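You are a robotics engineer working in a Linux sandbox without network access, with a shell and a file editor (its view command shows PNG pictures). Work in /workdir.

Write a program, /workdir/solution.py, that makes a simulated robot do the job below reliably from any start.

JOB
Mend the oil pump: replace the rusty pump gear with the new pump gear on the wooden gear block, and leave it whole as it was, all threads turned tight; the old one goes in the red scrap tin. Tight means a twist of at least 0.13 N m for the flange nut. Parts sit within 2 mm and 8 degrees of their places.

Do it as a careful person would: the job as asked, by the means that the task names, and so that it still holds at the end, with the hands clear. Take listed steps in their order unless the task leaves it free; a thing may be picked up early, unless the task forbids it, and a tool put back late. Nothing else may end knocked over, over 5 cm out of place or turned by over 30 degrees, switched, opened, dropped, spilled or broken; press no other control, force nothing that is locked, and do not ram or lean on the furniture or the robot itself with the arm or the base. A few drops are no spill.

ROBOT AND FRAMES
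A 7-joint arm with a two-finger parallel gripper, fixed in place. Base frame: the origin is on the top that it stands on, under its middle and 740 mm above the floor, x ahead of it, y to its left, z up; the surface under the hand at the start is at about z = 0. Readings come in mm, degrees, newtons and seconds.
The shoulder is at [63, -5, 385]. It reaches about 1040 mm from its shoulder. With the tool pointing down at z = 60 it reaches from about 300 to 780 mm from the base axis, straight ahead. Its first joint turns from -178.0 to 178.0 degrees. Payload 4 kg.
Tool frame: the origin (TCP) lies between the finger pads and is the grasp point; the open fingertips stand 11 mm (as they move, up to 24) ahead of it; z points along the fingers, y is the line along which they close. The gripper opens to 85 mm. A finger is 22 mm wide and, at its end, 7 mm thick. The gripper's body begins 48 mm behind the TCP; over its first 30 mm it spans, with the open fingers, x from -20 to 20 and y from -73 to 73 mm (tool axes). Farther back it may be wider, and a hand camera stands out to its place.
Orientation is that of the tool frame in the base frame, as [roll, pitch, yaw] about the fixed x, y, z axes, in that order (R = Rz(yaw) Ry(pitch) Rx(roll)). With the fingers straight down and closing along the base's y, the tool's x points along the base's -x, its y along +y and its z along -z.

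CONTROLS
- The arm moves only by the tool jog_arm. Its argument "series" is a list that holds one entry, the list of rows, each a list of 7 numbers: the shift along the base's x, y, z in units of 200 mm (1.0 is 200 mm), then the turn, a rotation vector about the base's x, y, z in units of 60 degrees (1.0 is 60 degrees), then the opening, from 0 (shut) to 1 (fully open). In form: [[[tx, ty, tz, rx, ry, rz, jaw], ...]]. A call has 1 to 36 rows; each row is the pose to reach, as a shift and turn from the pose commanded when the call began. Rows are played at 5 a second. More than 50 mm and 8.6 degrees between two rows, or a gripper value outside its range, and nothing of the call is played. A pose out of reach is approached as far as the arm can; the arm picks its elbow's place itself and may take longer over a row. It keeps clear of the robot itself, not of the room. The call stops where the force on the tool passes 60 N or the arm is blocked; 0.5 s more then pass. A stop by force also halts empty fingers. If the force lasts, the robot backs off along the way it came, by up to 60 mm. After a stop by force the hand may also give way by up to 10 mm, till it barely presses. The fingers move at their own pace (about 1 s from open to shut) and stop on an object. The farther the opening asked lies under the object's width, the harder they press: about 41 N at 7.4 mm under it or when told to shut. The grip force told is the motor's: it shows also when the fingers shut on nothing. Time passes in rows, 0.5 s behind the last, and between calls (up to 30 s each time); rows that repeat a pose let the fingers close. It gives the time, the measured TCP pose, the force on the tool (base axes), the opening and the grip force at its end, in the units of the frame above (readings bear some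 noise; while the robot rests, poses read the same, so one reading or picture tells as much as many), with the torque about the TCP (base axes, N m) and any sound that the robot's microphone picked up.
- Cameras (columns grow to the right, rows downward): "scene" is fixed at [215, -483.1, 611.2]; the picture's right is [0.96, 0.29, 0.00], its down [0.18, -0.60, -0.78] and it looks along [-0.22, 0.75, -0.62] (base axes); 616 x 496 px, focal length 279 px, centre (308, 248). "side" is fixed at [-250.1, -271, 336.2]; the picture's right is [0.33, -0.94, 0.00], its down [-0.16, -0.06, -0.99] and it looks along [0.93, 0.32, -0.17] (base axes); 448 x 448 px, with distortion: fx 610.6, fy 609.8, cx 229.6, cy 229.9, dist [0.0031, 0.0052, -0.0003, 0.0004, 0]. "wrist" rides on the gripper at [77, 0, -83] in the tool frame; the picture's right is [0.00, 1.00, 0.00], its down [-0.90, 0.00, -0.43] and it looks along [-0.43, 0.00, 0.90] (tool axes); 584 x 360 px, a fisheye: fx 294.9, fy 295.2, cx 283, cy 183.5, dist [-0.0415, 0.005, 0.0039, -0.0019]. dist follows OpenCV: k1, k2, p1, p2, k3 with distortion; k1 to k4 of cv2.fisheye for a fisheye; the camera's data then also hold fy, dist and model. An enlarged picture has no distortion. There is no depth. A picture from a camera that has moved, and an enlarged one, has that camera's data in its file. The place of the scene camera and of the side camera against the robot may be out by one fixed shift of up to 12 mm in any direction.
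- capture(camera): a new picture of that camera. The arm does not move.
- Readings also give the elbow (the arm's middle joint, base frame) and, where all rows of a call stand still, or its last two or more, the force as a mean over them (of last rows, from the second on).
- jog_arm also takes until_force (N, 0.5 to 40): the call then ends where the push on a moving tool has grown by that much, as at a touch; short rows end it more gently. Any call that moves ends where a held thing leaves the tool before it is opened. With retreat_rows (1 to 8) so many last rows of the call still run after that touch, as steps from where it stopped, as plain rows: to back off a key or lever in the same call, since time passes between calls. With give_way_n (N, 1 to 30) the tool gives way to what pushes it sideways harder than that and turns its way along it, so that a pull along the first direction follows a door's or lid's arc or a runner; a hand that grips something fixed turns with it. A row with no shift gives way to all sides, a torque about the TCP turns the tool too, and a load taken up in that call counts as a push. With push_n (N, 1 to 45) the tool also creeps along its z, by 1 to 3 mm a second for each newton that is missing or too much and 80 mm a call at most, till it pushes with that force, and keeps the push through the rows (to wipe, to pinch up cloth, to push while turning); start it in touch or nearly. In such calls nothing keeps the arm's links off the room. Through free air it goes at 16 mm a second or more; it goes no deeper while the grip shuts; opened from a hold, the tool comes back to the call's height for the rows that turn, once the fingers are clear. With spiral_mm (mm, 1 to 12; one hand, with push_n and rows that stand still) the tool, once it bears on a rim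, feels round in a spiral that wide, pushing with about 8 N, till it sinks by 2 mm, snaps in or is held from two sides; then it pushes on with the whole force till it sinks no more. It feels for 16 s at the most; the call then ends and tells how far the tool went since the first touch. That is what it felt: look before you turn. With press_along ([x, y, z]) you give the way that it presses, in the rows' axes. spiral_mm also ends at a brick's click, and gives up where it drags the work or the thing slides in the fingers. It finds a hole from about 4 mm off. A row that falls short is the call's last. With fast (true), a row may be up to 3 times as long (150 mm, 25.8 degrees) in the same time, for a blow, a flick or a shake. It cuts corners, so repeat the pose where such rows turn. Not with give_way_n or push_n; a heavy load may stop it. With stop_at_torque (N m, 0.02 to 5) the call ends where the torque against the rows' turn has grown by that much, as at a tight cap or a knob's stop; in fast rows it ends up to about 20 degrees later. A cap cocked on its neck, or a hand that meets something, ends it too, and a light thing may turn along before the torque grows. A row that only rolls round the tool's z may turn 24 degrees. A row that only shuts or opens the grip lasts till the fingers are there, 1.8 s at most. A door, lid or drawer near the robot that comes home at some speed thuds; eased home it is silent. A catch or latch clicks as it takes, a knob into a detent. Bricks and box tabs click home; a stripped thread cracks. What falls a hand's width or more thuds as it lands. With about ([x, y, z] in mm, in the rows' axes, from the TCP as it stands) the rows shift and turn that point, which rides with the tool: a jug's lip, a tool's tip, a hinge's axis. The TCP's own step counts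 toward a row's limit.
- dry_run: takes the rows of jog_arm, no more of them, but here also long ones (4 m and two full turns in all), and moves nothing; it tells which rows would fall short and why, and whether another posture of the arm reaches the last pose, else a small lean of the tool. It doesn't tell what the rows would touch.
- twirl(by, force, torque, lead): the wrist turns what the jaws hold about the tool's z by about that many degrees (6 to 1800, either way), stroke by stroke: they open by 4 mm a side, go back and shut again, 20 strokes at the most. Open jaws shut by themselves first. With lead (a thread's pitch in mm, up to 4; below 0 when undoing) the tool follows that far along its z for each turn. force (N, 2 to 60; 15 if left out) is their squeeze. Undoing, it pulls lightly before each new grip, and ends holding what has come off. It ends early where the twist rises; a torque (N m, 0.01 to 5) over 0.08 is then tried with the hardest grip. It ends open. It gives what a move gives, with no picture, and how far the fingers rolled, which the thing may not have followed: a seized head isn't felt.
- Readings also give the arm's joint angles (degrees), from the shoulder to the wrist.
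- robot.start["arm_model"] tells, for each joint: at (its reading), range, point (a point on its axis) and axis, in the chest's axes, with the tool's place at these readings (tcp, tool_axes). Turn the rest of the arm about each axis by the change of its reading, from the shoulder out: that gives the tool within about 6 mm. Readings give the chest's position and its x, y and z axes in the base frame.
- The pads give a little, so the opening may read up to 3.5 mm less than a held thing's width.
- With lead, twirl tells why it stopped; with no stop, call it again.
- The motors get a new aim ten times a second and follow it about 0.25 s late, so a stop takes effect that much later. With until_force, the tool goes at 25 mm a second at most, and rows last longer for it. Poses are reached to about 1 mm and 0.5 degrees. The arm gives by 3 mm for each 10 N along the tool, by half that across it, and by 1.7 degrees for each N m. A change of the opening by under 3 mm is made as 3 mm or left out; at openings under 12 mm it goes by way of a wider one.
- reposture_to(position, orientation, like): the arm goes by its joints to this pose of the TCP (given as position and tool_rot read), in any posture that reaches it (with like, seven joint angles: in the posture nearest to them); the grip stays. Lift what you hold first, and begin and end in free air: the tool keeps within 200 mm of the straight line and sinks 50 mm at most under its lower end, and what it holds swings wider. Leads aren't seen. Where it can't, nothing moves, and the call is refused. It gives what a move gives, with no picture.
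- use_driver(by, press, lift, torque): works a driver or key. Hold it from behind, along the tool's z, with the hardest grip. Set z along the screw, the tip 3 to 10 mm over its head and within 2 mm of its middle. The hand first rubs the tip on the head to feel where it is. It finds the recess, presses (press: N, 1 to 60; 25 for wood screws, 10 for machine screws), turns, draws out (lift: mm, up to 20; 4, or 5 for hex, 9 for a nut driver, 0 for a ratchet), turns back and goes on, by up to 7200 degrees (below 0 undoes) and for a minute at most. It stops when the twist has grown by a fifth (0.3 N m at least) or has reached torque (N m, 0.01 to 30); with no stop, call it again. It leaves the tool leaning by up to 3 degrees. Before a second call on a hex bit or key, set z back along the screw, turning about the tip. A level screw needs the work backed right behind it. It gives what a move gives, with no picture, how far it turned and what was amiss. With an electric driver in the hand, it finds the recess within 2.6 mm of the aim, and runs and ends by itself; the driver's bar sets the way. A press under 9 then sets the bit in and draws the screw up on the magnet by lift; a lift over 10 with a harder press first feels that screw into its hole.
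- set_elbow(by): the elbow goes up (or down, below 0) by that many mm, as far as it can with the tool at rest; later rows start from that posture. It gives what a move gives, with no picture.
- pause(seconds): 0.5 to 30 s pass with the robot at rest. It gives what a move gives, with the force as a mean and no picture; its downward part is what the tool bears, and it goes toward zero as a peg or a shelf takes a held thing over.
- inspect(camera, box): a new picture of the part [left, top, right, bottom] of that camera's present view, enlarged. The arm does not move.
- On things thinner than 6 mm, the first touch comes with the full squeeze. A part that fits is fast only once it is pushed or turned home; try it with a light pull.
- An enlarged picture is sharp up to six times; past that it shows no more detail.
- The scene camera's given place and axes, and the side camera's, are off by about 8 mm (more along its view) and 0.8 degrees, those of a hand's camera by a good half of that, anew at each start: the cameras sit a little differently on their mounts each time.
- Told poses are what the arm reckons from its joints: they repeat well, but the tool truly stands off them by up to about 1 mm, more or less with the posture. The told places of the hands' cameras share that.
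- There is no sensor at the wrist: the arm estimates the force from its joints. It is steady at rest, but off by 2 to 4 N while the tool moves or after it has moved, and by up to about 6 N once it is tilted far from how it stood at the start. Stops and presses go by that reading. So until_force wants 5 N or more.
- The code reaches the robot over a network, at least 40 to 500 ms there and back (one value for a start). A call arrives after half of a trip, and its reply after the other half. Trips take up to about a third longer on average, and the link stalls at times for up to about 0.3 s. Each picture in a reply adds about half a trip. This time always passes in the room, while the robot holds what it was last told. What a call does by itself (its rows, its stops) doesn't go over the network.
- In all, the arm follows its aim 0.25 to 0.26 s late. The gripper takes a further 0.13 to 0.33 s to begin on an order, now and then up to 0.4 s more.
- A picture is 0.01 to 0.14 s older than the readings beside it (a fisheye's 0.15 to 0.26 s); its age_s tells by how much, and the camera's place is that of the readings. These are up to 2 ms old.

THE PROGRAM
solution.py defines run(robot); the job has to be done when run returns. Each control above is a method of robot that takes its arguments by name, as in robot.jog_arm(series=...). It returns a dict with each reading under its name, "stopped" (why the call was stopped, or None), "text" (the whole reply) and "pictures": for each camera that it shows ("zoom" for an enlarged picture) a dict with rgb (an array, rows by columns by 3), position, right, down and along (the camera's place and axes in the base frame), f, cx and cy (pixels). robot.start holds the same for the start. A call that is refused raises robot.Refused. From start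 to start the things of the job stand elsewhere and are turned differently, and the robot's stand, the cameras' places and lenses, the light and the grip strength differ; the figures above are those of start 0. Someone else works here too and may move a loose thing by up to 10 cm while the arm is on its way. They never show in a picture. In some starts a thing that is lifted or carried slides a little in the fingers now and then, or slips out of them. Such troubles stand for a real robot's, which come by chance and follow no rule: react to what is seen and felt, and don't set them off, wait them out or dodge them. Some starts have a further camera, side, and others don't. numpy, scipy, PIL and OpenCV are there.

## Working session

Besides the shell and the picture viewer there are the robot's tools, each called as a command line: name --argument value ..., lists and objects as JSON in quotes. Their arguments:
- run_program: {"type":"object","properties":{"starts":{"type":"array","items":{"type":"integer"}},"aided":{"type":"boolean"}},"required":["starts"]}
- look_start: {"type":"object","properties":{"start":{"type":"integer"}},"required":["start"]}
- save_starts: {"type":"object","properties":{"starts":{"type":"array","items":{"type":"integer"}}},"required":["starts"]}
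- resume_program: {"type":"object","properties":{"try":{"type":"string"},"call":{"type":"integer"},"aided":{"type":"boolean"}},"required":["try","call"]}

Start 0 reads:
time: 0.0
position: [451.4, 301.9, 371.5]
tool_rot: [180.0, 0.1, 179.9]
wrist_force: [0.0, 0.0, 0.0]
torque: [0.0, 0.0, 0.0]
width: 85.3
grasp_force: 0.0
joint angles: [31.9, 27.3, -9.1, 77.5, 4.3, 75.4, 138.9]
elbow: [226.0, 96.9, 759.0]
chest position: [-0.0, 0.1, 384.8]
chest axes: [[1.0, -0.0002, 0.0], [0.0002, 1.0, 0.0], [0.0, 0.0, 1.0]]
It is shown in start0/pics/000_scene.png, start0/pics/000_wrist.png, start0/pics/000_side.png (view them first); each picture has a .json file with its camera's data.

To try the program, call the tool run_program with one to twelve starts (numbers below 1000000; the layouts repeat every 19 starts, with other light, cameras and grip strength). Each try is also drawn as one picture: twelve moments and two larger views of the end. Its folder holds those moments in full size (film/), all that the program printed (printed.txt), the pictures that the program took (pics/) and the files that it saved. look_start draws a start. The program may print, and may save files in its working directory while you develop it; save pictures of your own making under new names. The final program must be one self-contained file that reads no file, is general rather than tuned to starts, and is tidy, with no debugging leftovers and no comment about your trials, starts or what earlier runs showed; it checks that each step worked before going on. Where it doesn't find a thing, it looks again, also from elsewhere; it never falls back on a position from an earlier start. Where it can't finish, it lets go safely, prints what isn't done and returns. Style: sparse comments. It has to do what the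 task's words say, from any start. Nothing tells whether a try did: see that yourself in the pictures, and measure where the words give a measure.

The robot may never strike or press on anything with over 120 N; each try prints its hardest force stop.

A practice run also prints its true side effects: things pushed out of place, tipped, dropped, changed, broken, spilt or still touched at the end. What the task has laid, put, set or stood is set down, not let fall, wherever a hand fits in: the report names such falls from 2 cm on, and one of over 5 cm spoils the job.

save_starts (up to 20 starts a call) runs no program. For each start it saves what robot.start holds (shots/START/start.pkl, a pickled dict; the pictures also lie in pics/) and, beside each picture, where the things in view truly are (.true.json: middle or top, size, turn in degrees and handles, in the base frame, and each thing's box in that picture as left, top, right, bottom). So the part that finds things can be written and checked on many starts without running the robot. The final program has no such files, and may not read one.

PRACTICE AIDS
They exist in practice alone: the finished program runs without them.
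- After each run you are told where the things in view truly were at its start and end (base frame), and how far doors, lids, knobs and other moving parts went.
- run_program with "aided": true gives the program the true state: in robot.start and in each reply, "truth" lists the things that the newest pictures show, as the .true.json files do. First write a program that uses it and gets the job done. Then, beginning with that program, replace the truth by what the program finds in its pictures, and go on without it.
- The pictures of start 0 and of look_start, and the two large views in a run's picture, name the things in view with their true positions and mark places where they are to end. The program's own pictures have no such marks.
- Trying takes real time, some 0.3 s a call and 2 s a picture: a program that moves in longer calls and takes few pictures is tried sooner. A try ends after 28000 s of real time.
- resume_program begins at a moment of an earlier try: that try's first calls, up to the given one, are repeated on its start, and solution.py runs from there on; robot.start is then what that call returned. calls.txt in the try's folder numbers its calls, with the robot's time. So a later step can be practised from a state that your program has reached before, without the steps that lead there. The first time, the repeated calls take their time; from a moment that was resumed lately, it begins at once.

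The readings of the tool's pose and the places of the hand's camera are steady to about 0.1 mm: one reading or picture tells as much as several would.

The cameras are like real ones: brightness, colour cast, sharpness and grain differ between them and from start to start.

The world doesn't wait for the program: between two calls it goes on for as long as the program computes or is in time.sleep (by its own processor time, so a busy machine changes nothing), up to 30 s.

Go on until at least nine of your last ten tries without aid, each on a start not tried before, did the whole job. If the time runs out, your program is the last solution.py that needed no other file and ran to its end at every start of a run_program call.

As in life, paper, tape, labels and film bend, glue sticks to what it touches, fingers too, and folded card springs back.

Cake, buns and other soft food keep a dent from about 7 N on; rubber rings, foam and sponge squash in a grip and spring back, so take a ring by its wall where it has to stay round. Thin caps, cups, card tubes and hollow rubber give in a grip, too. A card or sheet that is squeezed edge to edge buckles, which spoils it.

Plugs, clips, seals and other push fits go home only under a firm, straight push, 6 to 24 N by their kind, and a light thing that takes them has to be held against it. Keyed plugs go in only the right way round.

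```bash
cd /workdir; ls -laR . | head -50; cat start0/pics/*.json; nproc; free -g; python3 -c "import cv2, scipy, numpy; print(cv2.__version__, scipy.__version__, numpy.__version__)"
```

```text
.:
total 16
drwxr-xr-x  4 agent agent 4096 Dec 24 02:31 .
drwxr-xr-x 22 root  root  4096 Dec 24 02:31 ..
drwxr-xr-x  2 agent agent 4096 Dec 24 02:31 pics
drwxr-xr-x  3 agent agent 4096 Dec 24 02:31 start0

./pics:
total 8
drwxr-xr-x 2 agent agent 4096 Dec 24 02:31 .
drwxr-xr-x 4 agent agent 4096 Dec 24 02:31 ..

./start0:
total 12
drwxr-xr-x 3 agent agent 4096 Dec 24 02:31 .
drwxr-xr-x 4 agent agent 4096 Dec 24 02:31 ..
drwxr-xr-x 2 agent agent 4096 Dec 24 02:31 pics

./start0/pics:
total 1072
drwxr-xr-x 2 agent agent   4096 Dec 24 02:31 .
drwxr-xr-x 3 agent agent   4096 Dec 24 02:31 ..
-rw-r--r-- 1 agent agent    194 Jan  1  1970 000_scene.json
-rw-r--r-- 1 agent agent 489046 Jan  1  1970 000_scene.png
-rw-r--r-- 1 agent agent    275 Jan  1  1970 000_side.json
-rw-r--r-- 1 agent agent 286276 Jan  1  1970 000_side.png
-rw-r--r-- 1 agent agent    268 Jan  1  1970 000_wrist.json
-rw-r--r-- 1 agent agent 295005 Jan  1  1970 000_wrist.png
{"position": [215.0, -483.1, 611.2], "right": [0.9585, 0.2851, 0.0], "down": [0.1773, -0.596, -0.7832], "along": [-0.2232, 0.7507, -0.6218], "f": 279.1, "cx": 308.0, "cy": 248.0, "age_s": 0.077}{"position": [-250.1, -271.0, 336.2], "right": [0.3293, -0.9442, 0.0], "down": [-0.1594, -0.0556, -0.9856], "along": [0.9307, 0.3246, -0.1689], "f": 610.6, "cx": 229.6, "cy": 229.9, "fy": 609.8, "dist": [0.0031, 0.0052, -0.0003, 0.0004, 0], "model": "radial", "age_s": 0.096}{"position": [376.0, 301.3, 454.2], "right": [0.0017, 1.0, 0.0019], "down": [0.9022, -0.0023, 0.4314], "along": [0.4314, 0.0009, -0.9022], "f": 294.9, "cx": 283.0, "cy": 183.5, "fy": 295.2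, "dist": [-0.0415, 0.005, 0.0039, -0.0019], "model": "fisheye", "age_s": 0.192}2
               total        used        free      shared  buff/cache   available
Mem:               3           0           3           0           0           3
Swap:              0           0           0
4.12.0 1.16.1 2.3.5
```

View /workdir/start0/pics/000_scene.png

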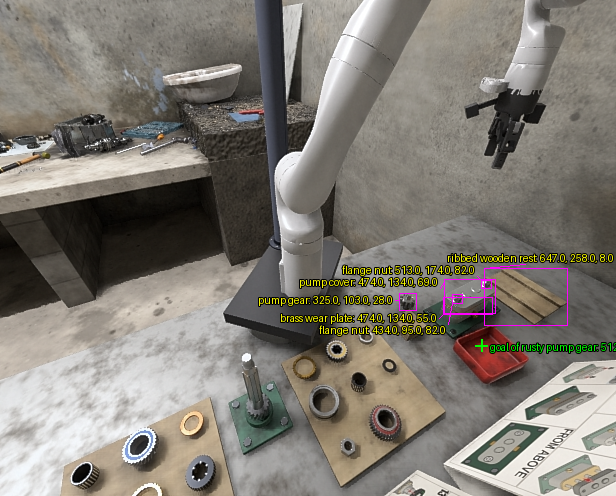

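View /workdir/start0/pics/000_wrist.png

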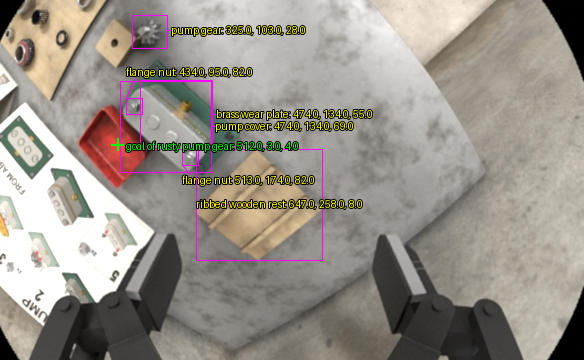

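View /workdir/start0/pics/000_side.png

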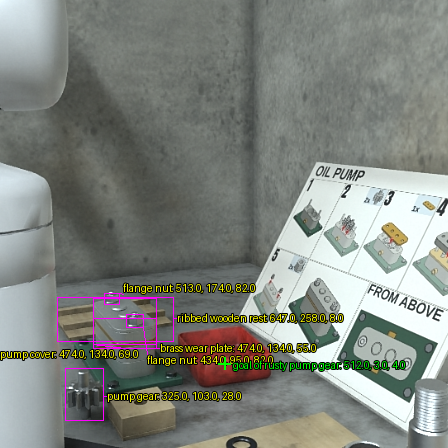

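save_starts --starts '[0,1,2,3,4,5,6,7,8,9,10,11,12,13,14,15,16,17,18]'

```text
shots/0: start.pkl, pics/000_scene.true.json, pics/000_wrist.true.json, pics/000_side.true.json
shots/1: start.pkl, pics/000_scene.true.json, pics/000_wrist.true.json, pics/000_side.true.json
shots/2: start.pkl, pics/000_scene.true.json, pics/000_wrist.true.json, pics/000_side.true.json
shots/3: start.pkl, pics/000_scene.true.json, pics/000_wrist.true.json, pics/000_side.true.json
shots/4: start.pkl, pics/000_scene.true.json, pics/000_wrist.true.json, pics/000_side.true.json
shots/5: start.pkl, pics/000_scene.true.json, pics/000_wrist.true.json, pics/000_side.true.json
shots/6: start.pkl, pics/000_scene.true.json, pics/000_wrist.true.json, pics/000_side.true.json
shots/7: start.pkl, pics/000_scene.true.json, pics/000_wrist.true.json, pics/000_side.true.json
shots/8: start.pkl, pics/000_scene.true.json, pics/000_wrist.true.json, pics/000_side.true.json
shots/9: start.pkl, pics/000_scene.true.json, pics/000_wrist.true.json, pics/000_side.true.json
shots/10: start.pkl, pics/000_scene.true.json, pics/000_wrist.true.json, pics/000_side.true.json
shots/11: start.pkl, pics/000_scene.true.json, pics/000_wrist.true.json, pics/000_side.true.json
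shots/12: start.pkl, pics/000_scene.true.json, pics/000_wrist.true.json, pics/000_side.true.json
shots/13: start.pkl, pics/000_scene.true.json, pics/000_wrist.true.json, pics/000_side.true.json
shots/14: start.pkl, pics/000_scene.true.json, pics/000_wrist.true.json, pics/000_side.true.json
shots/15: start.pkl, pics/000_scene.true.json, pics/000_wrist.true.json, pics/000_side.true.json
shots/16: start.pkl, pics/000_scene.true.json, pics/000_wrist.true.json, pics/000_side.true.json
shots/17: start.pkl, pics/000_scene.true.json, pics/000_wrist.true.json, pics/000_side.true.json
shots/18: start.pkl, pics/000_scene.true.json, pics/000_wrist.true.json, pics/000_side.true.json
```

look_start --start 1

```text
time: 0.0
position: [288.8, 346.0, 280.1]
tool_rot: [-180.0, 0.0, -180.0]
wrist_force: [0.0, 0.0, 0.0]
torque: [0.0, 0.0, 0.0]
width: 85.1
grasp_force: 0.0
joint angles: [49.8, 22.8, -8.8, 103.3, 4.2, 54.2, 119.5]
elbow: [168.9, 121.2, 772.8]
chest position: [-0.2, -0.1, 384.7]
chest axes: [[1.0, 0.0004, 0.0], [-0.0004, 1.0, 0.0], [0.0, 0.0, 1.0]]
pictures: runs/002_start1/pics/000_scene.png, runs/002_start1/pics/000_wrist.png, runs/002_start1/pics/000_side.png
```

```bash
cd /workdir; cat shots/0/pics/000_scene.true.json; echo; cat shots/0/pics/000_wrist.true.json; echo; python3 -c "
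import pickle
d=pickle.load(open('shots/0/start.pkl','rb'))
for k,v in d.items():
    if k=='pictures':
        for c,p in v.items(): print(c,{a:(b if a!='rgb' else b.shape) for a,b in p.items()})
    else: print(k,':',v)
"; ls shots/0/pics; pip list 2>/dev/null
```

```text
{"time_s": 0.0, "things": [{"name": "pump gear", "centre": [325.0, 103.0, 28.0], "size": [42.0, 40.0, 56.0], "yaw": 9.0, "tilt": 0, "foot_top_z": [0.0, 56.0], "box": [399, 293, 416, 310]}, {"name": "brass wear plate", "centre": [474.0, 134.0, 55.0], "size": [140.0, 56.0, 5.0], "yaw": -135.0, "tilt": 0, "foot_top_z": [52.0, 57.0], "box": [443, 297, 492, 314]}, {"name": "pump cover", "centre": [474.0, 134.0, 69.0], "size": [140.0, 56.0, 22.0], "yaw": -135.0, "tilt": 0, "foot_top_z": [57.0, 80.0], "box": [444, 279, 495, 313]}, {"name": "flange nut", "centre": [513.0, 174.0, 82.0], "size": [21.0, 21.0, 12.0], "yaw": -135.0, "tilt": 0, "foot_top_z": [76.0, 88.0], "box": [481, 280, 491, 288]}, {"name": "flange nut", "centre": [434.0, 95.0, 82.0], "size": [21.0, 21.0, 12.0], "yaw": -135.0, "tilt": 0, "foot_top_z": [76.0, 88.0], "box": [452, 294, 462, 303]}, {"name": "scrap", "top": [512.0, 3.0, 4.0], "size": [114.0, 94.0], "yaw": -141.0}, {"name": "ribbed wooden rest", "centre": [647.0, 258.0, 8.0], "size": [160.0, 170.0, 16.0], "yaw": -135.0, "tilt": 0, "foot_top_z": [0.0, 16.0], "box": [484, 268, 567, 325]}]}
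{"time_s": 0.0, "things": [{"name": "pump gear", "centre": [325.0, 103.0, 28.0], "size": [42.0, 40.0, 56.0], "yaw": 9.0, "tilt": 0, "foot_top_z": [0.0, 56.0], "box": [132, 15, 167, 48]}, {"name": "brass wear plate", "centre": [474.0, 134.0, 55.0], "size": [140.0, 56.0, 5.0], "yaw": -135.0, "tilt": 0, "foot_top_z": [52.0, 57.0], "box": [140, 80, 212, 149]}, {"name": "pump cover", "centre": [474.0, 134.0, 69.0], "size": [140.0, 56.0, 22.0], "yaw": -135.0, "tilt": 0, "foot_top_z": [57.0, 80.0], "box": [120, 81, 211, 172]}, {"name": "flange nut", "centre": [513.0, 174.0, 82.0], "size": [21.0, 21.0, 12.0], "yaw": -135.0, "tilt": 0, "foot_top_z": [76.0, 88.0], "box": [182, 148, 198, 165]}, {"name": "flange nut", "centre": [434.0, 95.0, 82.0], "size": [21.0, 21.0, 12.0], "yaw": -135.0, "tilt": 0, "foot_top_z": [76.0, 88.0], "box": [126, 98, 142, 114]}, {"name": "scrap", "top": [512.0, 3.0, 4.0], "size": [114.0, 94.0], "yaw": -141.0}, {"name": "ribbed wooden rest", "centre": [647.0, 258.0, 8.0], "size": [160.0, 170.0, 16.0], "yaw": -135.0, "tilt": 0, "foot_top_z": [0.0, 16.0], "box": [196, 149, 322, 260]}]}
stopped : None
text : time: 0.0
position: [451.4, 301.9, 371.5]
tool_rot: [180.0, 0.1, 179.9]
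wrist_force: [0.0, 0.0, 0.0]
torque: [0.0, 0.0, 0.0]
width: 85.3
grasp_force: 0.0
joint angles: [31.9, 27.3, -9.1, 77.5, 4.3, 75.4, 138.9]
elbow: [226.0, 96.9, 759.0]
chest position: [-0.0, 0.1, 384.8]
chest axes: [[1.0, -0.0002, 0.0], [0.0002, 1.0, 0.0], [0.0, 0.0, 1.0]]
time : 0.0
position : [451.4, 301.9, 371.5]
tool_rot : [180.0, 0.1, 179.9]
wrist_force : [0.0, 0.0, 0.0]
torque : [0.0, 0.0, 0.0]
width : 85.3
grasp_force : 0.0
joint angles : [31.9, 27.3, -9.1, 77.5, 4.3, 75.4, 138.9]
elbow : [226.0, 96.9, 759.0]
chest position : [-0.0, 0.1, 384.8]
chest axes : [[1.0, -0.0002, 0.0], [0.0002, 1.0, 0.0], [0.0, 0.0, 1.0]]
scene {'position': array([ 215. , -483.1,  611.2]), 'right': array([0.9585, 0.2851, 0.    ]), 'down': array([ 0.1773, -0.596 , -0.7832]), 'along': array([-0.2232,  0.7507, -0.6218]), 'f': 279.1, 'cx': 308.0, 'cy': 248.0, 'age_s': 0.077, 'rgb': (496, 616, 3)}
wrist {'position': array([376. , 301.3, 454.2]), 'right': array([0.0017, 1.    , 0.0019]), 'down': array([ 0.9022, -0.0023,  0.4314]), 'along': array([ 4.314e-01,  9.000e-04, -9.022e-01]), 'f': 294.9, 'cx': 283.0, 'cy': 183.5, 'fy': 295.2, 'dist': array([-0.0415,  0.005 ,  0.0039, -0.0019]), 'model': 'fisheye', 'age_s': 0.192, 'rgb': (360, 584, 3)}
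side {'position': array([-250.1, -271. ,  336.2]), 'right': array([ 0.3293, -0.9442,  0.    ]), 'down': array([-0.1594, -0.0556, -0.9856]), 'along': array([ 0.9307,  0.3246, -0.1689]), 'f': 610.6, 'cx': 229.6, 'cy': 229.9, 'fy': 609.8, 'dist': array([ 0.0031,  0.0052, -0.0003,  0.0004,  0.    ]), 'model': 'radial', 'age_s': 0.096, 'rgb': (448, 448, 3)}
arm_model : {'at': [31.93, 27.29, -9.05, 77.55, 4.3, 75.41, 138.89], 'range': [[-175.0, 175.0], [-126.0, 126.0], [-175.0, 175.0], [2.0, 145.0], [-175.0, 175.0], [-117.0, 117.0], [-175.0, 175.0]], 'point': [[60.0, 0.0, -128.3], [62.8, -4.6, 0.0], [148.1, 41.1, 187.0], [225.9, 97.0, 374.4], [373.9, 234.4, 322.6], [451.1, 301.9, 296.1], [451.2, 302.1, 128.6]], 'axis': [[0.0, 0.0, 1.0], [-0.529, 0.8487, 0.0], [-0.3892, -0.2426, -0.8887], [-0.641, 0.7641, 0.0721], [-0.7299, -0.636, 0.2506], [-0.657, 0.7539, -0.0005], [-0.0014, -0.0006, 1.0]], 'slides': [False, False, False, False, False, False, False], 'tcp': [451.4, 302.2, -13.4], 'tool_axes': [[-1.0, 0.0007, -0.0014], [0.0007, 1.0, 0.0006], [0.0014, 0.0006, -1.0]]}
000_scene.json
000_scene.png
000_scene.true.json
000_side.json
000_side.png
000_side.true.json
000_wrist.json
000_wrist.png
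000_wrist.true.json
```

View /workdir/runs/002_start1/pics/000_scene.png

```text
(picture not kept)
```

View /workdir/runs/002_start1/pics/000_wrist.png

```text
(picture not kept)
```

```bash
cd /workdir; python3 -c "
import json,pickle,glob
for s in range(19):
    d=pickle.load(open(f'shots/{s}/start.pkl','rb'))
    print('---',s,d['position'],d['tool_rot'],list(d['pictures']), d['pictures']['scene']['position'], d['pictures']['wrist']['rgb'].shape, d['pictures']['wrist']['f'])
    seen={}
    for f in glob.glob(f'shots/{s}/pics/*.true.json'):
        for t in json.load(open(f))['things']:
            seen[(t['name'],tuple(t.get('centre',t.get('top'))))]=t
    for k,t in sorted(seen.items()):
        if any(w in k[0] for w in ['pump','flange','wear','scrap','wooden']):
            print('   ',k,t['size'],t['yaw'],t.get('tilt'),t.get('foot_top_z'), [a for a in t if a not in ('name','centre','top','size','yaw','tilt','foot_top_z','box')])
"
```

```text
--- 0 [451.4, 301.9, 371.5] [180.0, 0.1, 179.9] ['scene', 'wrist', 'side'] [ 215.  -483.1  611.2] (360, 584, 3) 294.9
    ('brass wear plate', (474.0, 134.0, 55.0)) [140.0, 56.0, 5.0] -135.0 0 [52.0, 57.0] []
    ('flange nut', (434.0, 95.0, 82.0)) [21.0, 21.0, 12.0] -135.0 0 [76.0, 88.0] []
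    ('flange nut', (513.0, 174.0, 82.0)) [21.0, 21.0, 12.0] -135.0 0 [76.0, 88.0] []
    ('pump cover', (474.0, 134.0, 69.0)) [140.0, 56.0, 22.0] -135.0 0 [57.0, 80.0] []
    ('pump gear', (325.0, 103.0, 28.0)) [42.0, 40.0, 56.0] 9.0 0 [0.0, 56.0] []
    ('ribbed wooden rest', (647.0, 258.0, 8.0)) [160.0, 170.0, 16.0] -135.0 0 [0.0, 16.0] []
    ('scrap', (512.0, 3.0, 4.0)) [114.0, 94.0] -141.0 None None []
--- 1 [288.8, 346.0, 280.1] [-180.0, 0.0, -180.0] ['scene', 'wrist', 'side'] [394.9 498.6 603.3] (360, 584, 3) 294.9
    ('brass wear plate', (240.0, 630.0, 55.0)) [140.0, 56.0, 5.0] -90.0 0 [52.0, 57.0] []
    ('flange nut', (240.0, 574.0, 82.0)) [21.0, 21.0, 12.0] -90.0 0 [76.0, 88.0] []
    ('flange nut', (240.0, 686.0, 82.0)) [21.0, 21.0, 12.0] -90.0 0 [76.0, 88.0] []
    ('pump cover', (240.0, 630.0, 69.0)) [140.0, 56.0, 22.0] -90.0 0 [57.0, 80.0] []
    ('pump gear', (128.0, 494.0, 28.0)) [42.0, 40.0, 56.0] 63.0 0 [0.0, 56.0] []
    ('red scrap tin', (348.0, 471.0, 18.0)) [120.0, 100.0, 35.0] -91.0 0 [0.0, 35.0] []
    ('scrap', (348.0, 471.0, 4.0)) [114.0, 94.0] -91.0 None None []
    ('wooden gear block', (210.0, 460.0, 13.0)) [60.0, 60.0, 26.0] -90.0 0 [0.0, 26.0] []
--- 2 [489.2, 142.8, 338.6] [-180.0, 0.0, 180.0] ['scene', 'wrist', 'side'] [  62.8 -482.5  619. ] (360, 584, 3) 294.9
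    ('brass wear plate', (615.0, 276.0, 55.0)) [140.0, 56.0, 5.0] -135.0 0 [52.0, 57.0] []
    ('flange nut', (576.0, 236.0, 82.0)) [21.0, 21.0, 12.0] -135.0 0 [76.0, 88.0] []
    ('flange nut', (655.0, 315.0, 82.0)) [21.0, 21.0, 12.0] -135.0 0 [76.0, 88.0] []
    ('pump cover', (615.0, 276.0, 69.0)) [140.0, 56.0, 22.0] -135.0 0 [57.0, 80.0] []
    ('pump gear', (428.0, 302.0, 28.0)) [42.0, 40.0, 56.0] -159.0 0 [0.0, 56.0] []
    ('red scrap tin', (557.0, 104.0, 18.0)) [120.0, 100.0, 35.0] 40.0 0 [0.0, 35.0] []
    ('scrap', (557.0, 104.0, 4.0)) [114.0, 94.0] 40.0 None None []
    ('wooden gear block', (474.0, 177.0, 13.0)) [60.0, 60.0, 26.0] -135.0 0 [0.0, 26.0] []
--- 3 [432.4, 329.5, 378.9] [179.9, 0.0, -179.9] ['scene', 'wrist', 'side'] [223.3 636.2 607.7] (360, 584, 3) 294.9
    ('brass wear plate', (92.0, 361.0, 55.0)) [140.0, 56.0, 5.0] 45.0 0 [52.0, 57.0] []
    ('flange nut', (52.0, 321.0, 82.0)) [21.0, 21.0, 12.0] 45.0 0 [76.0, 88.0] []
    ('flange nut', (131.0, 400.0, 82.0)) [21.0, 21.0, 12.0] 45.0 0 [76.0, 88.0] []
    ('pump cover', (92.0, 361.0, 69.0)) [140.0, 56.0, 22.0] 45.0 0 [57.0, 80.0] []
    ('pump gear', (224.0, 397.0, 20.0)) [42.0, 40.0, 56.0] -38.0 90 [-6.0, 46.0] []
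    ('scrap', (158.0, 538.0, 4.0)) [114.0, 94.0] 46.0 None None []
    ('wooden gear block', (285.0, 449.0, 13.0)) [60.0, 60.0, 26.0] 39.0 0 [0.0, 26.0] []
--- 4 [349.4, 392.8, 329.5] [-180.0, 0.0, -180.0] ['scene', 'wrist', 'side'] [ 61.7 504.6 766.5] (360, 584, 3) 294.9
    ('brass wear plate', (240.0, 530.0, 55.0)) [140.0, 56.0, 5.0] -90.0 0 [52.0, 57.0] []
    ('flange nut', (240.0, 474.0, 82.0)) [21.0, 21.0, 12.0] -90.0 0 [76.0, 88.0] []
    ('flange nut', (240.0, 586.0, 82.0)) [21.0, 21.0, 12.0] -90.0 0 [76.0, 88.0] []
    ('oil pump leaflet', (538.0, 469.0, 133.0)) [420.0, 193.0, 265.0] -93.0 0 [0.0, 265.0] []
    ('pump cover', (240.0, 530.0, 69.0)) [140.0, 56.0, 22.0] -90.0 0 [57.0, 80.0] []
    ('pump gear', (354.0, 558.0, 28.0)) [42.0, 40.0, 56.0] 17.0 0 [0.0, 56.0] []
    ('red scrap tin', (365.0, 428.0, 18.0)) [120.0, 100.0, 35.0] -91.0 0 [0.0, 35.0] []
    ('scrap', (365.0, 428.0, 4.0)) [114.0, 94.0] -91.0 None None []
    ('wooden gear block', (210.0, 360.0, 13.0)) [60.0, 60.0, 26.0] -90.0 0 [0.0, 26.0] []
--- 5 [541.4, -47.8, 335.5] [180.0, 0.1, -180.0] ['scene', 'wrist', 'side'] [  70.2 -492.5  618.8] (360, 584, 3) 294.9
    ('brass wear plate', (545.0, 205.0, 55.0)) [140.0, 56.0, 5.0] -135.0 0 [52.0, 57.0] []
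    ('flange nut', (505.0, 165.0, 82.0)) [21.0, 21.0, 12.0] -135.0 0 [76.0, 88.0] []
    ('flange nut', (584.0, 245.0, 82.0)) [21.0, 21.0, 12.0] -135.0 0 [76.0, 88.0] []
    ('oil pump leaflet', (826.0, 61.0, 133.0)) [420.0, 193.0, 265.0] -138.0 0 [0.0, 265.0] []
    ('pump cover', (545.0, 205.0, 69.0)) [140.0, 56.0, 22.0] -135.0 0 [57.0, 80.0] []
    ('pump gear', (509.0, 281.0, 28.0)) [42.0, 40.0, 56.0] -51.0 0 [0.0, 56.0] []
    ('red scrap tin', (484.0, 23.0, 18.0)) [120.0, 100.0, 35.0] -136.0 0 [0.0, 35.0] []
    ('scrap', (484.0, 23.0, 4.0)) [114.0, 94.0] -136.0 None None []
    ('wooden gear block', (403.0, 106.0, 13.0)) [60.0, 60.0, 26.0] -135.0 0 [0.0, 26.0] []
--- 6 [300.1, 453.3, 300.8] [179.9, 0.0, -180.0] ['scene', 'wrist', 'side'] [  62.2 -633.4  776.3] (360, 584, 3) 294.9
    ('brass wear plate', (544.0, 205.0, 55.0)) [140.0, 56.0, 5.0] -135.0 0 [52.0, 57.0] []
    ('flange nut', (505.0, 165.0, 82.0)) [21.0, 21.0, 12.0] -135.0 0 [76.0, 88.0] []
    ('flange nut', (584.0, 245.0, 82.0)) [21.0, 21.0, 12.0] -135.0 0 [76.0, 88.0] []
    ('pump cover', (544.0, 205.0, 69.0)) [140.0, 56.0, 22.0] -135.0 0 [57.0, 80.0] []
    ('pump gear', (442.0, 231.0, 28.0)) [42.0, 40.0, 56.0] 141.0 0 [0.0, 56.0] []
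    ('scrap', (522.0, -11.0, 4.0)) [114.0, 94.0] -140.0 None None []
--- 7 [77.8, 496.3, 313.8] [-180.0, 0.0, -179.9] ['scene', 'wrist', 'side'] [390.3 505.8 605.7] (360, 584, 3) 294.9
    ('brass wear plate', (240.0, 630.0, 55.0)) [140.0, 56.0, 5.0] -90.0 0 [52.0, 57.0] []
    ('flange nut', (240.0, 574.0, 82.0)) [21.0, 21.0, 12.0] -90.0 0 [76.0, 88.0] []
    ('flange nut', (240.0, 686.0, 82.0)) [21.0, 21.0, 12.0] -90.0 0 [76.0, 88.0] []
    ('pump cover', (240.0, 630.0, 69.0)) [140.0, 56.0, 22.0] -90.0 0 [57.0, 80.0] []
    ('pump gear', (149.0, 574.0, 28.0)) [42.0, 40.0, 56.0] 116.0 0 [0.0, 56.0] []
    ('red scrap tin', (332.0, 469.0, 18.0)) [120.0, 100.0, 35.0] -78.0 0 [0.0, 35.0] []
    ('scrap', (332.0, 469.0, 4.0)) [114.0, 94.0] -78.0 None None []
    ('wooden gear block', (210.0, 460.0, 13.0)) [60.0, 60.0, 26.0] -90.0 0 [0.0, 26.0] []
--- 8 [425.3, 293.9, 341.8] [179.9, -0.1, 179.8] ['scene', 'wrist', 'side'] [ 390.1 -633.2  613.8] (360, 584, 3) 294.9
    ('brass wear plate', (320.0, 240.0, 55.0)) [140.0, 56.0, 5.0] 0.0 0 [52.0, 57.0] []
    ('flange nut', (264.0, 240.0, 82.0)) [21.0, 21.0, 12.0] 0.0 0 [76.0, 88.0] []
    ('flange nut', (376.0, 240.0, 82.0)) [21.0, 21.0, 12.0] 0.0 0 [76.0, 88.0] []
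    ('oil pump leaflet', (269.0, 536.0, 133.0)) [420.0, 193.0, 265.0] 2.0 0 [0.0, 265.0] []
    ('pump cover', (320.0, 240.0, 69.0)) [140.0, 56.0, 22.0] 0.0 0 [57.0, 80.0] []
    ('pump gear', (333.0, 155.0, 28.0)) [42.0, 40.0, 56.0] -108.0 0 [0.0, 56.0] []
    ('red scrap tin', (464.0, 357.0, 18.0)) [120.0, 100.0, 35.0] -8.0 0 [0.0, 35.0] []
    ('scrap', (464.0, 357.0, 4.0)) [114.0, 94.0] -8.0 None None []
    ('wooden gear block', (490.0, 210.0, 13.0)) [60.0, 60.0, 26.0] 0.0 0 [0.0, 26.0] []
--- 9 [515.4, 19.5, 299.3] [-180.0, 0.0, 180.0] ['scene', 'wrist', 'side'] [229.7 630.4 619.8] (360, 584, 3) 294.9
    ('brass wear plate', (630.0, -240.0, 55.0)) [140.0, 56.0, 5.0] 180.0 0 [52.0, 57.0] []
    ('flange nut', (574.0, -240.0, 82.0)) [21.0, 21.0, 12.0] -180.0 0 [76.0, 88.0] []
    ('flange nut', (686.0, -240.0, 82.0)) [21.0, 21.0, 12.0] -180.0 0 [76.0, 88.0] []
    ('pump cover', (630.0, -240.0, 69.0)) [140.0, 56.0, 22.0] -180.0 0 [57.0, 80.0] []
    ('pump gear', (537.0, -96.0, 28.0)) [42.0, 40.0, 56.0] -92.0 0 [0.0, 56.0] []
    ('scrap', (464.0, -340.0, 4.0)) [114.0, 94.0] -178.0 None None []
    ('wooden gear block', (460.0, -210.0, 13.0)) [60.0, 60.0, 26.0] -180.0 0 [0.0, 26.0] []
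--- 10 [364.4, 357.7, 309.9] [179.9, 0.0, -180.0] ['scene', 'wrist', 'side'] [ 54.1 495.2 763.6] (360, 584, 3) 294.9
    ('brass wear plate', (92.0, 361.0, 55.0)) [140.0, 56.0, 5.0] 45.0 0 [52.0, 57.0] []
    ('flange nut', (52.0, 321.0, 82.0)) [21.0, 21.0, 12.0] 45.0 0 [76.0, 88.0] []
    ('flange nut', (132.0, 400.0, 82.0)) [21.0, 21.0, 12.0] 45.0 0 [76.0, 88.0] []
    ('pump cover', (92.0, 361.0, 69.0)) [140.0, 56.0, 22.0] 45.0 0 [57.0, 80.0] []
    ('pump gear', (189.0, 318.0, 28.0)) [42.0, 40.0, 56.0] 25.0 0 [0.0, 56.0] []
    ('red scrap tin', (124.0, 549.0, 18.0)) [120.0, 100.0, 35.0] 36.0 0 [0.0, 35.0] []
    ('scrap', (124.0, 549.0, 4.0)) [114.0, 94.0] 36.0 None None []
    ('wooden gear block', (233.0, 460.0, 13.0)) [60.0, 60.0, 26.0] 45.0 0 [0.0, 26.0] []
--- 11 [109.9, 446.5, 353.6] [180.0, 0.0, 179.9] ['scene', 'wrist', 'side'] [390.4 496.7 765.1] (360, 584, 3) 294.9
    ('brass wear plate', (270.0, 190.0, 55.0)) [140.0, 56.0, 5.0] 0.0 0 [52.0, 57.0] []
    ('flange nut', (214.0, 190.0, 82.0)) [21.0, 21.0, 12.0] 0.0 0 [76.0, 88.0] []
    ('flange nut', (326.0, 190.0, 82.0)) [21.0, 21.0, 12.0] 0.0 0 [76.0, 88.0] []
    ('oil pump leaflet', (371.0, 490.0, 133.0)) [420.0, 193.0, 265.0] -7.0 0 [0.0, 265.0] []
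    ('pump cover', (270.0, 190.0, 69.0)) [140.0, 56.0, 22.0] 0.0 0 [57.0, 80.0] []
    ('pump gear', (407.0, 74.0, 28.0)) [42.0, 40.0, 56.0] -60.0 0 [0.0, 56.0] []
    ('ribbed wooden rest', (60.0, 225.0, 8.0)) [160.0, 170.0, 16.0] 0.0 0 [0.0, 16.0] []
    ('scrap', (435.0, 290.0, 4.0)) [114.0, 94.0] 0.0 None None []
--- 12 [143.2, 403.7, 366.5] [-180.0, 0.0, 179.9] ['scene', 'wrist', 'side'] [ 404.7 -632.5  771.8] (360, 584, 3) 294.9
    ('brass wear plate', (320.0, 240.0, 55.0)) [140.0, 56.0, 5.0] 0.0 0 [52.0, 57.0] []
    ('flange nut', (264.0, 240.0, 82.0)) [21.0, 21.0, 12.0] 0.0 0 [76.0, 88.0] []
    ('flange nut', (376.0, 240.0, 82.0)) [21.0, 21.0, 12.0] 0.0 0 [76.0, 88.0] []
    ('oil pump leaflet', (245.0, 552.0, 133.0)) [420.0, 193.0, 265.0] 0.0 0 [0.0, 265.0] []
    ('pump cover', (320.0, 240.0, 69.0)) [140.0, 56.0, 22.0] 0.0 0 [57.0, 80.0] []
    ('pump gear', (493.0, 116.0, 28.0)) [42.0, 40.0, 56.0] 111.0 0 [0.0, 56.0] []
    ('ribbed wooden rest', (110.0, 275.0, 8.0)) [160.0, 170.0, 16.0] 0.0 0 [0.0, 16.0] []
    ('scrap', (473.0, 371.0, 4.0)) [114.0, 94.0] -2.0 None None []
--- 13 [67.0, 429.1, 354.8] [-180.0, -0.1, -180.0] ['scene', 'wrist', 'side'] [389.  500.6 605.6] (360, 584, 3) 294.9
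    ('brass wear plate', (240.0, 630.0, 55.0)) [140.0, 56.0, 5.0] -90.0 0 [52.0, 57.0] []
    ('flange nut', (240.0, 574.0, 82.0)) [21.0, 21.0, 12.0] -90.0 0 [76.0, 88.0] []
    ('flange nut', (240.0, 686.0, 82.0)) [21.0, 21.0, 12.0] -90.0 0 [76.0, 88.0] []
    ('pump cover', (240.0, 630.0, 69.0)) [140.0, 56.0, 22.0] -90.0 0 [57.0, 80.0] []
    ('pump gear', (133.0, 506.0, 28.0)) [42.0, 40.0, 56.0] 117.0 0 [0.0, 56.0] []
    ('scrap', (373.0, 466.0, 4.0)) [114.0, 94.0] -97.0 None None []
    ('wooden gear block', (210.0, 460.0, 13.0)) [60.0, 60.0, 26.0] -90.0 0 [0.0, 26.0] []
--- 14 [247.7, -388.1, 349.7] [-180.0, 0.1, 179.9] ['scene', 'wrist', 'side'] [ 396.7 -489.4  605.6] (360, 584, 3) 294.9
    ('brass wear plate', (630.0, -240.0, 55.0)) [140.0, 56.0, 5.0] 180.0 0 [52.0, 57.0] []
    ('flange nut', (574.0, -240.0, 82.0)) [21.0, 21.0, 12.0] -180.0 0 [76.0, 88.0] []
    ('flange nut', (686.0, -240.0, 82.0)) [21.0, 21.0, 12.0] -180.0 0 [76.0, 88.0] []
    ('pump cover', (630.0, -240.0, 69.0)) [140.0, 56.0, 22.0] -180.0 0 [57.0, 80.0] []
    ('pump gear', (635.0, -333.0, 28.0)) [42.0, 40.0, 56.0] 73.0 0 [0.0, 56.0] []
    ('scrap', (480.0, -357.0, 4.0)) [114.0, 94.0] -179.0 None None []
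--- 15 [525.4, 183.9, 332.3] [-180.0, 0.0, -180.0] ['scene', 'wrist', 'side'] [ 391.8 -479.2  622.6] (360, 584, 3) 294.9
    ('brass wear plate', (240.0, 530.0, 55.0)) [140.0, 56.0, 5.0] -90.0 0 [52.0, 57.0] []
    ('flange nut', (240.0, 474.0, 82.0)) [21.0, 21.0, 12.0] -90.0 0 [76.0, 88.0] []
    ('flange nut', (240.0, 586.0, 82.0)) [21.0, 21.0, 12.0] -90.0 0 [76.0, 88.0] []
    ('pump cover', (240.0, 530.0, 69.0)) [140.0, 56.0, 22.0] -90.0 0 [57.0, 80.0] []
    ('pump gear', (122.0, 363.0, 22.0)) [42.0, 40.0, 56.0] -128.0 127 [-18.0, 61.0] []
    ('red scrap tin', (322.0, 364.0, 18.0)) [120.0, 100.0, 35.0] -85.0 0 [0.0, 35.0] []
    ('scrap', (322.0, 364.0, 4.0)) [114.0, 94.0] -85.0 None None []
--- 16 [164.6, 394.3, 354.0] [-180.0, 0.0, -180.0] ['scene', 'wrist', 'side'] [ 226.8 -480.3  616.8] (360, 584, 3) 294.9
    ('brass wear plate', (615.0, 276.0, 55.0)) [140.0, 56.0, 5.0] -135.0 0 [52.0, 57.0] []
    ('flange nut', (576.0, 236.0, 82.0)) [21.0, 21.0, 12.0] -135.0 0 [76.0, 88.0] []
    ('flange nut', (655.0, 315.0, 82.0)) [21.0, 21.0, 12.0] -135.0 0 [76.0, 88.0] []
    ('pump cover', (615.0, 276.0, 69.0)) [140.0, 56.0, 22.0] -135.0 0 [57.0, 80.0] []
    ('pump gear', (513.0, 380.0, 28.0)) [42.0, 40.0, 56.0] -155.0 0 [0.0, 56.0] []
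    ('scrap', (596.0, 83.0, 4.0)) [114.0, 94.0] -171.0 None None []
--- 17 [279.3, 359.8, 356.2] [-180.0, 0.0, 180.0] ['scene', 'wrist', 'side'] [ 209.8 -633.2  614.1] (360, 584, 3) 294.9
    ('brass wear plate', (270.0, 240.0, 55.0)) [140.0, 56.0, 5.0] 0.0 0 [52.0, 57.0] []
    ('flange nut', (214.0, 240.0, 82.0)) [21.0, 21.0, 12.0] 0.0 0 [76.0, 88.0] []
    ('flange nut', (326.0, 240.0, 82.0)) [21.0, 21.0, 12.0] 0.0 0 [76.0, 88.0] []
    ('oil pump leaflet', (280.0, 542.0, 133.0)) [420.0, 193.0, 265.0] -4.0 0 [0.0, 265.0] []
    ('pump cover', (270.0, 240.0, 69.0)) [140.0, 56.0, 22.0] 0.0 0 [57.0, 80.0] []
    ('pump gear', (372.0, 85.0, 28.0)) [42.0, 40.0, 56.0] 130.0 0 [0.0, 56.0] []
    ('red scrap tin', (414.0, 343.0, 18.0)) [120.0, 100.0, 35.0] -13.0 0 [0.0, 35.0] []
    ('ribbed wooden rest', (60.0, 275.0, 8.0)) [160.0, 170.0, 16.0] 0.0 0 [0.0, 16.0] []
    ('scrap', (414.0, 343.0, 4.0)) [114.0, 94.0] -13.0 None None []
    ('wooden gear block', (440.0, 210.0, 13.0)) [60.0, 60.0, 26.0] 0.0 0 [0.0, 26.0] []
--- 18 [519.3, 160.2, 353.7] [-180.0, 0.0, -180.0] ['scene', 'wrist', 'side'] [  65.8 -634.8  620.4] (360, 584, 3) 294.9
    ('brass wear plate', (270.0, 190.0, 55.0)) [140.0, 56.0, 5.0] 0.0 0 [52.0, 57.0] []
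    ('flange nut', (214.0, 190.0, 82.0)) [21.0, 21.0, 12.0] 0.0 0 [76.0, 88.0] []
    ('flange nut', (326.0, 190.0, 82.0)) [21.0, 21.0, 12.0] 0.0 0 [76.0, 88.0] []
    ('pump cover', (270.0, 190.0, 69.0)) [140.0, 56.0, 22.0] 0.0 0 [57.0, 80.0] []
    ('pump gear', (297.0, 55.0, 28.0)) [42.0, 40.0, 56.0] 136.0 0 [0.0, 56.0] []
    ('red scrap tin', (435.0, 290.0, 18.0)) [120.0, 100.0, 35.0] 0.0 0 [0.0, 35.0] []
    ('scrap', (435.0, 290.0, 4.0)) [114.0, 94.0] 0.0 None None []
    ('wooden gear block', (440.0, 160.0, 13.0)) [60.0, 60.0, 26.0] 0.0 0 [0.0, 26.0] []
```

```bash
cd /workdir; mkdir -p v; python3 -c "
from PIL import Image
for cam,w,h,n in (('scene',616,496,3),('wrist',584,360,3)):
  for g,ss in enumerate((range(0,9),range(9,19))):
    ims=[Image.open(f'shots/{s}/pics/000_{cam}.png') for s in ss]
    M=Image.new('RGB',(w*n,h*((len(ims)+n-1)//n)))
    for i,im in enumerate(ims): M.paste(im,((i%n)*w,(i//n)*h))
    M.save(f'v/{cam}{g}.png')
"
```

```text
(no output)
```

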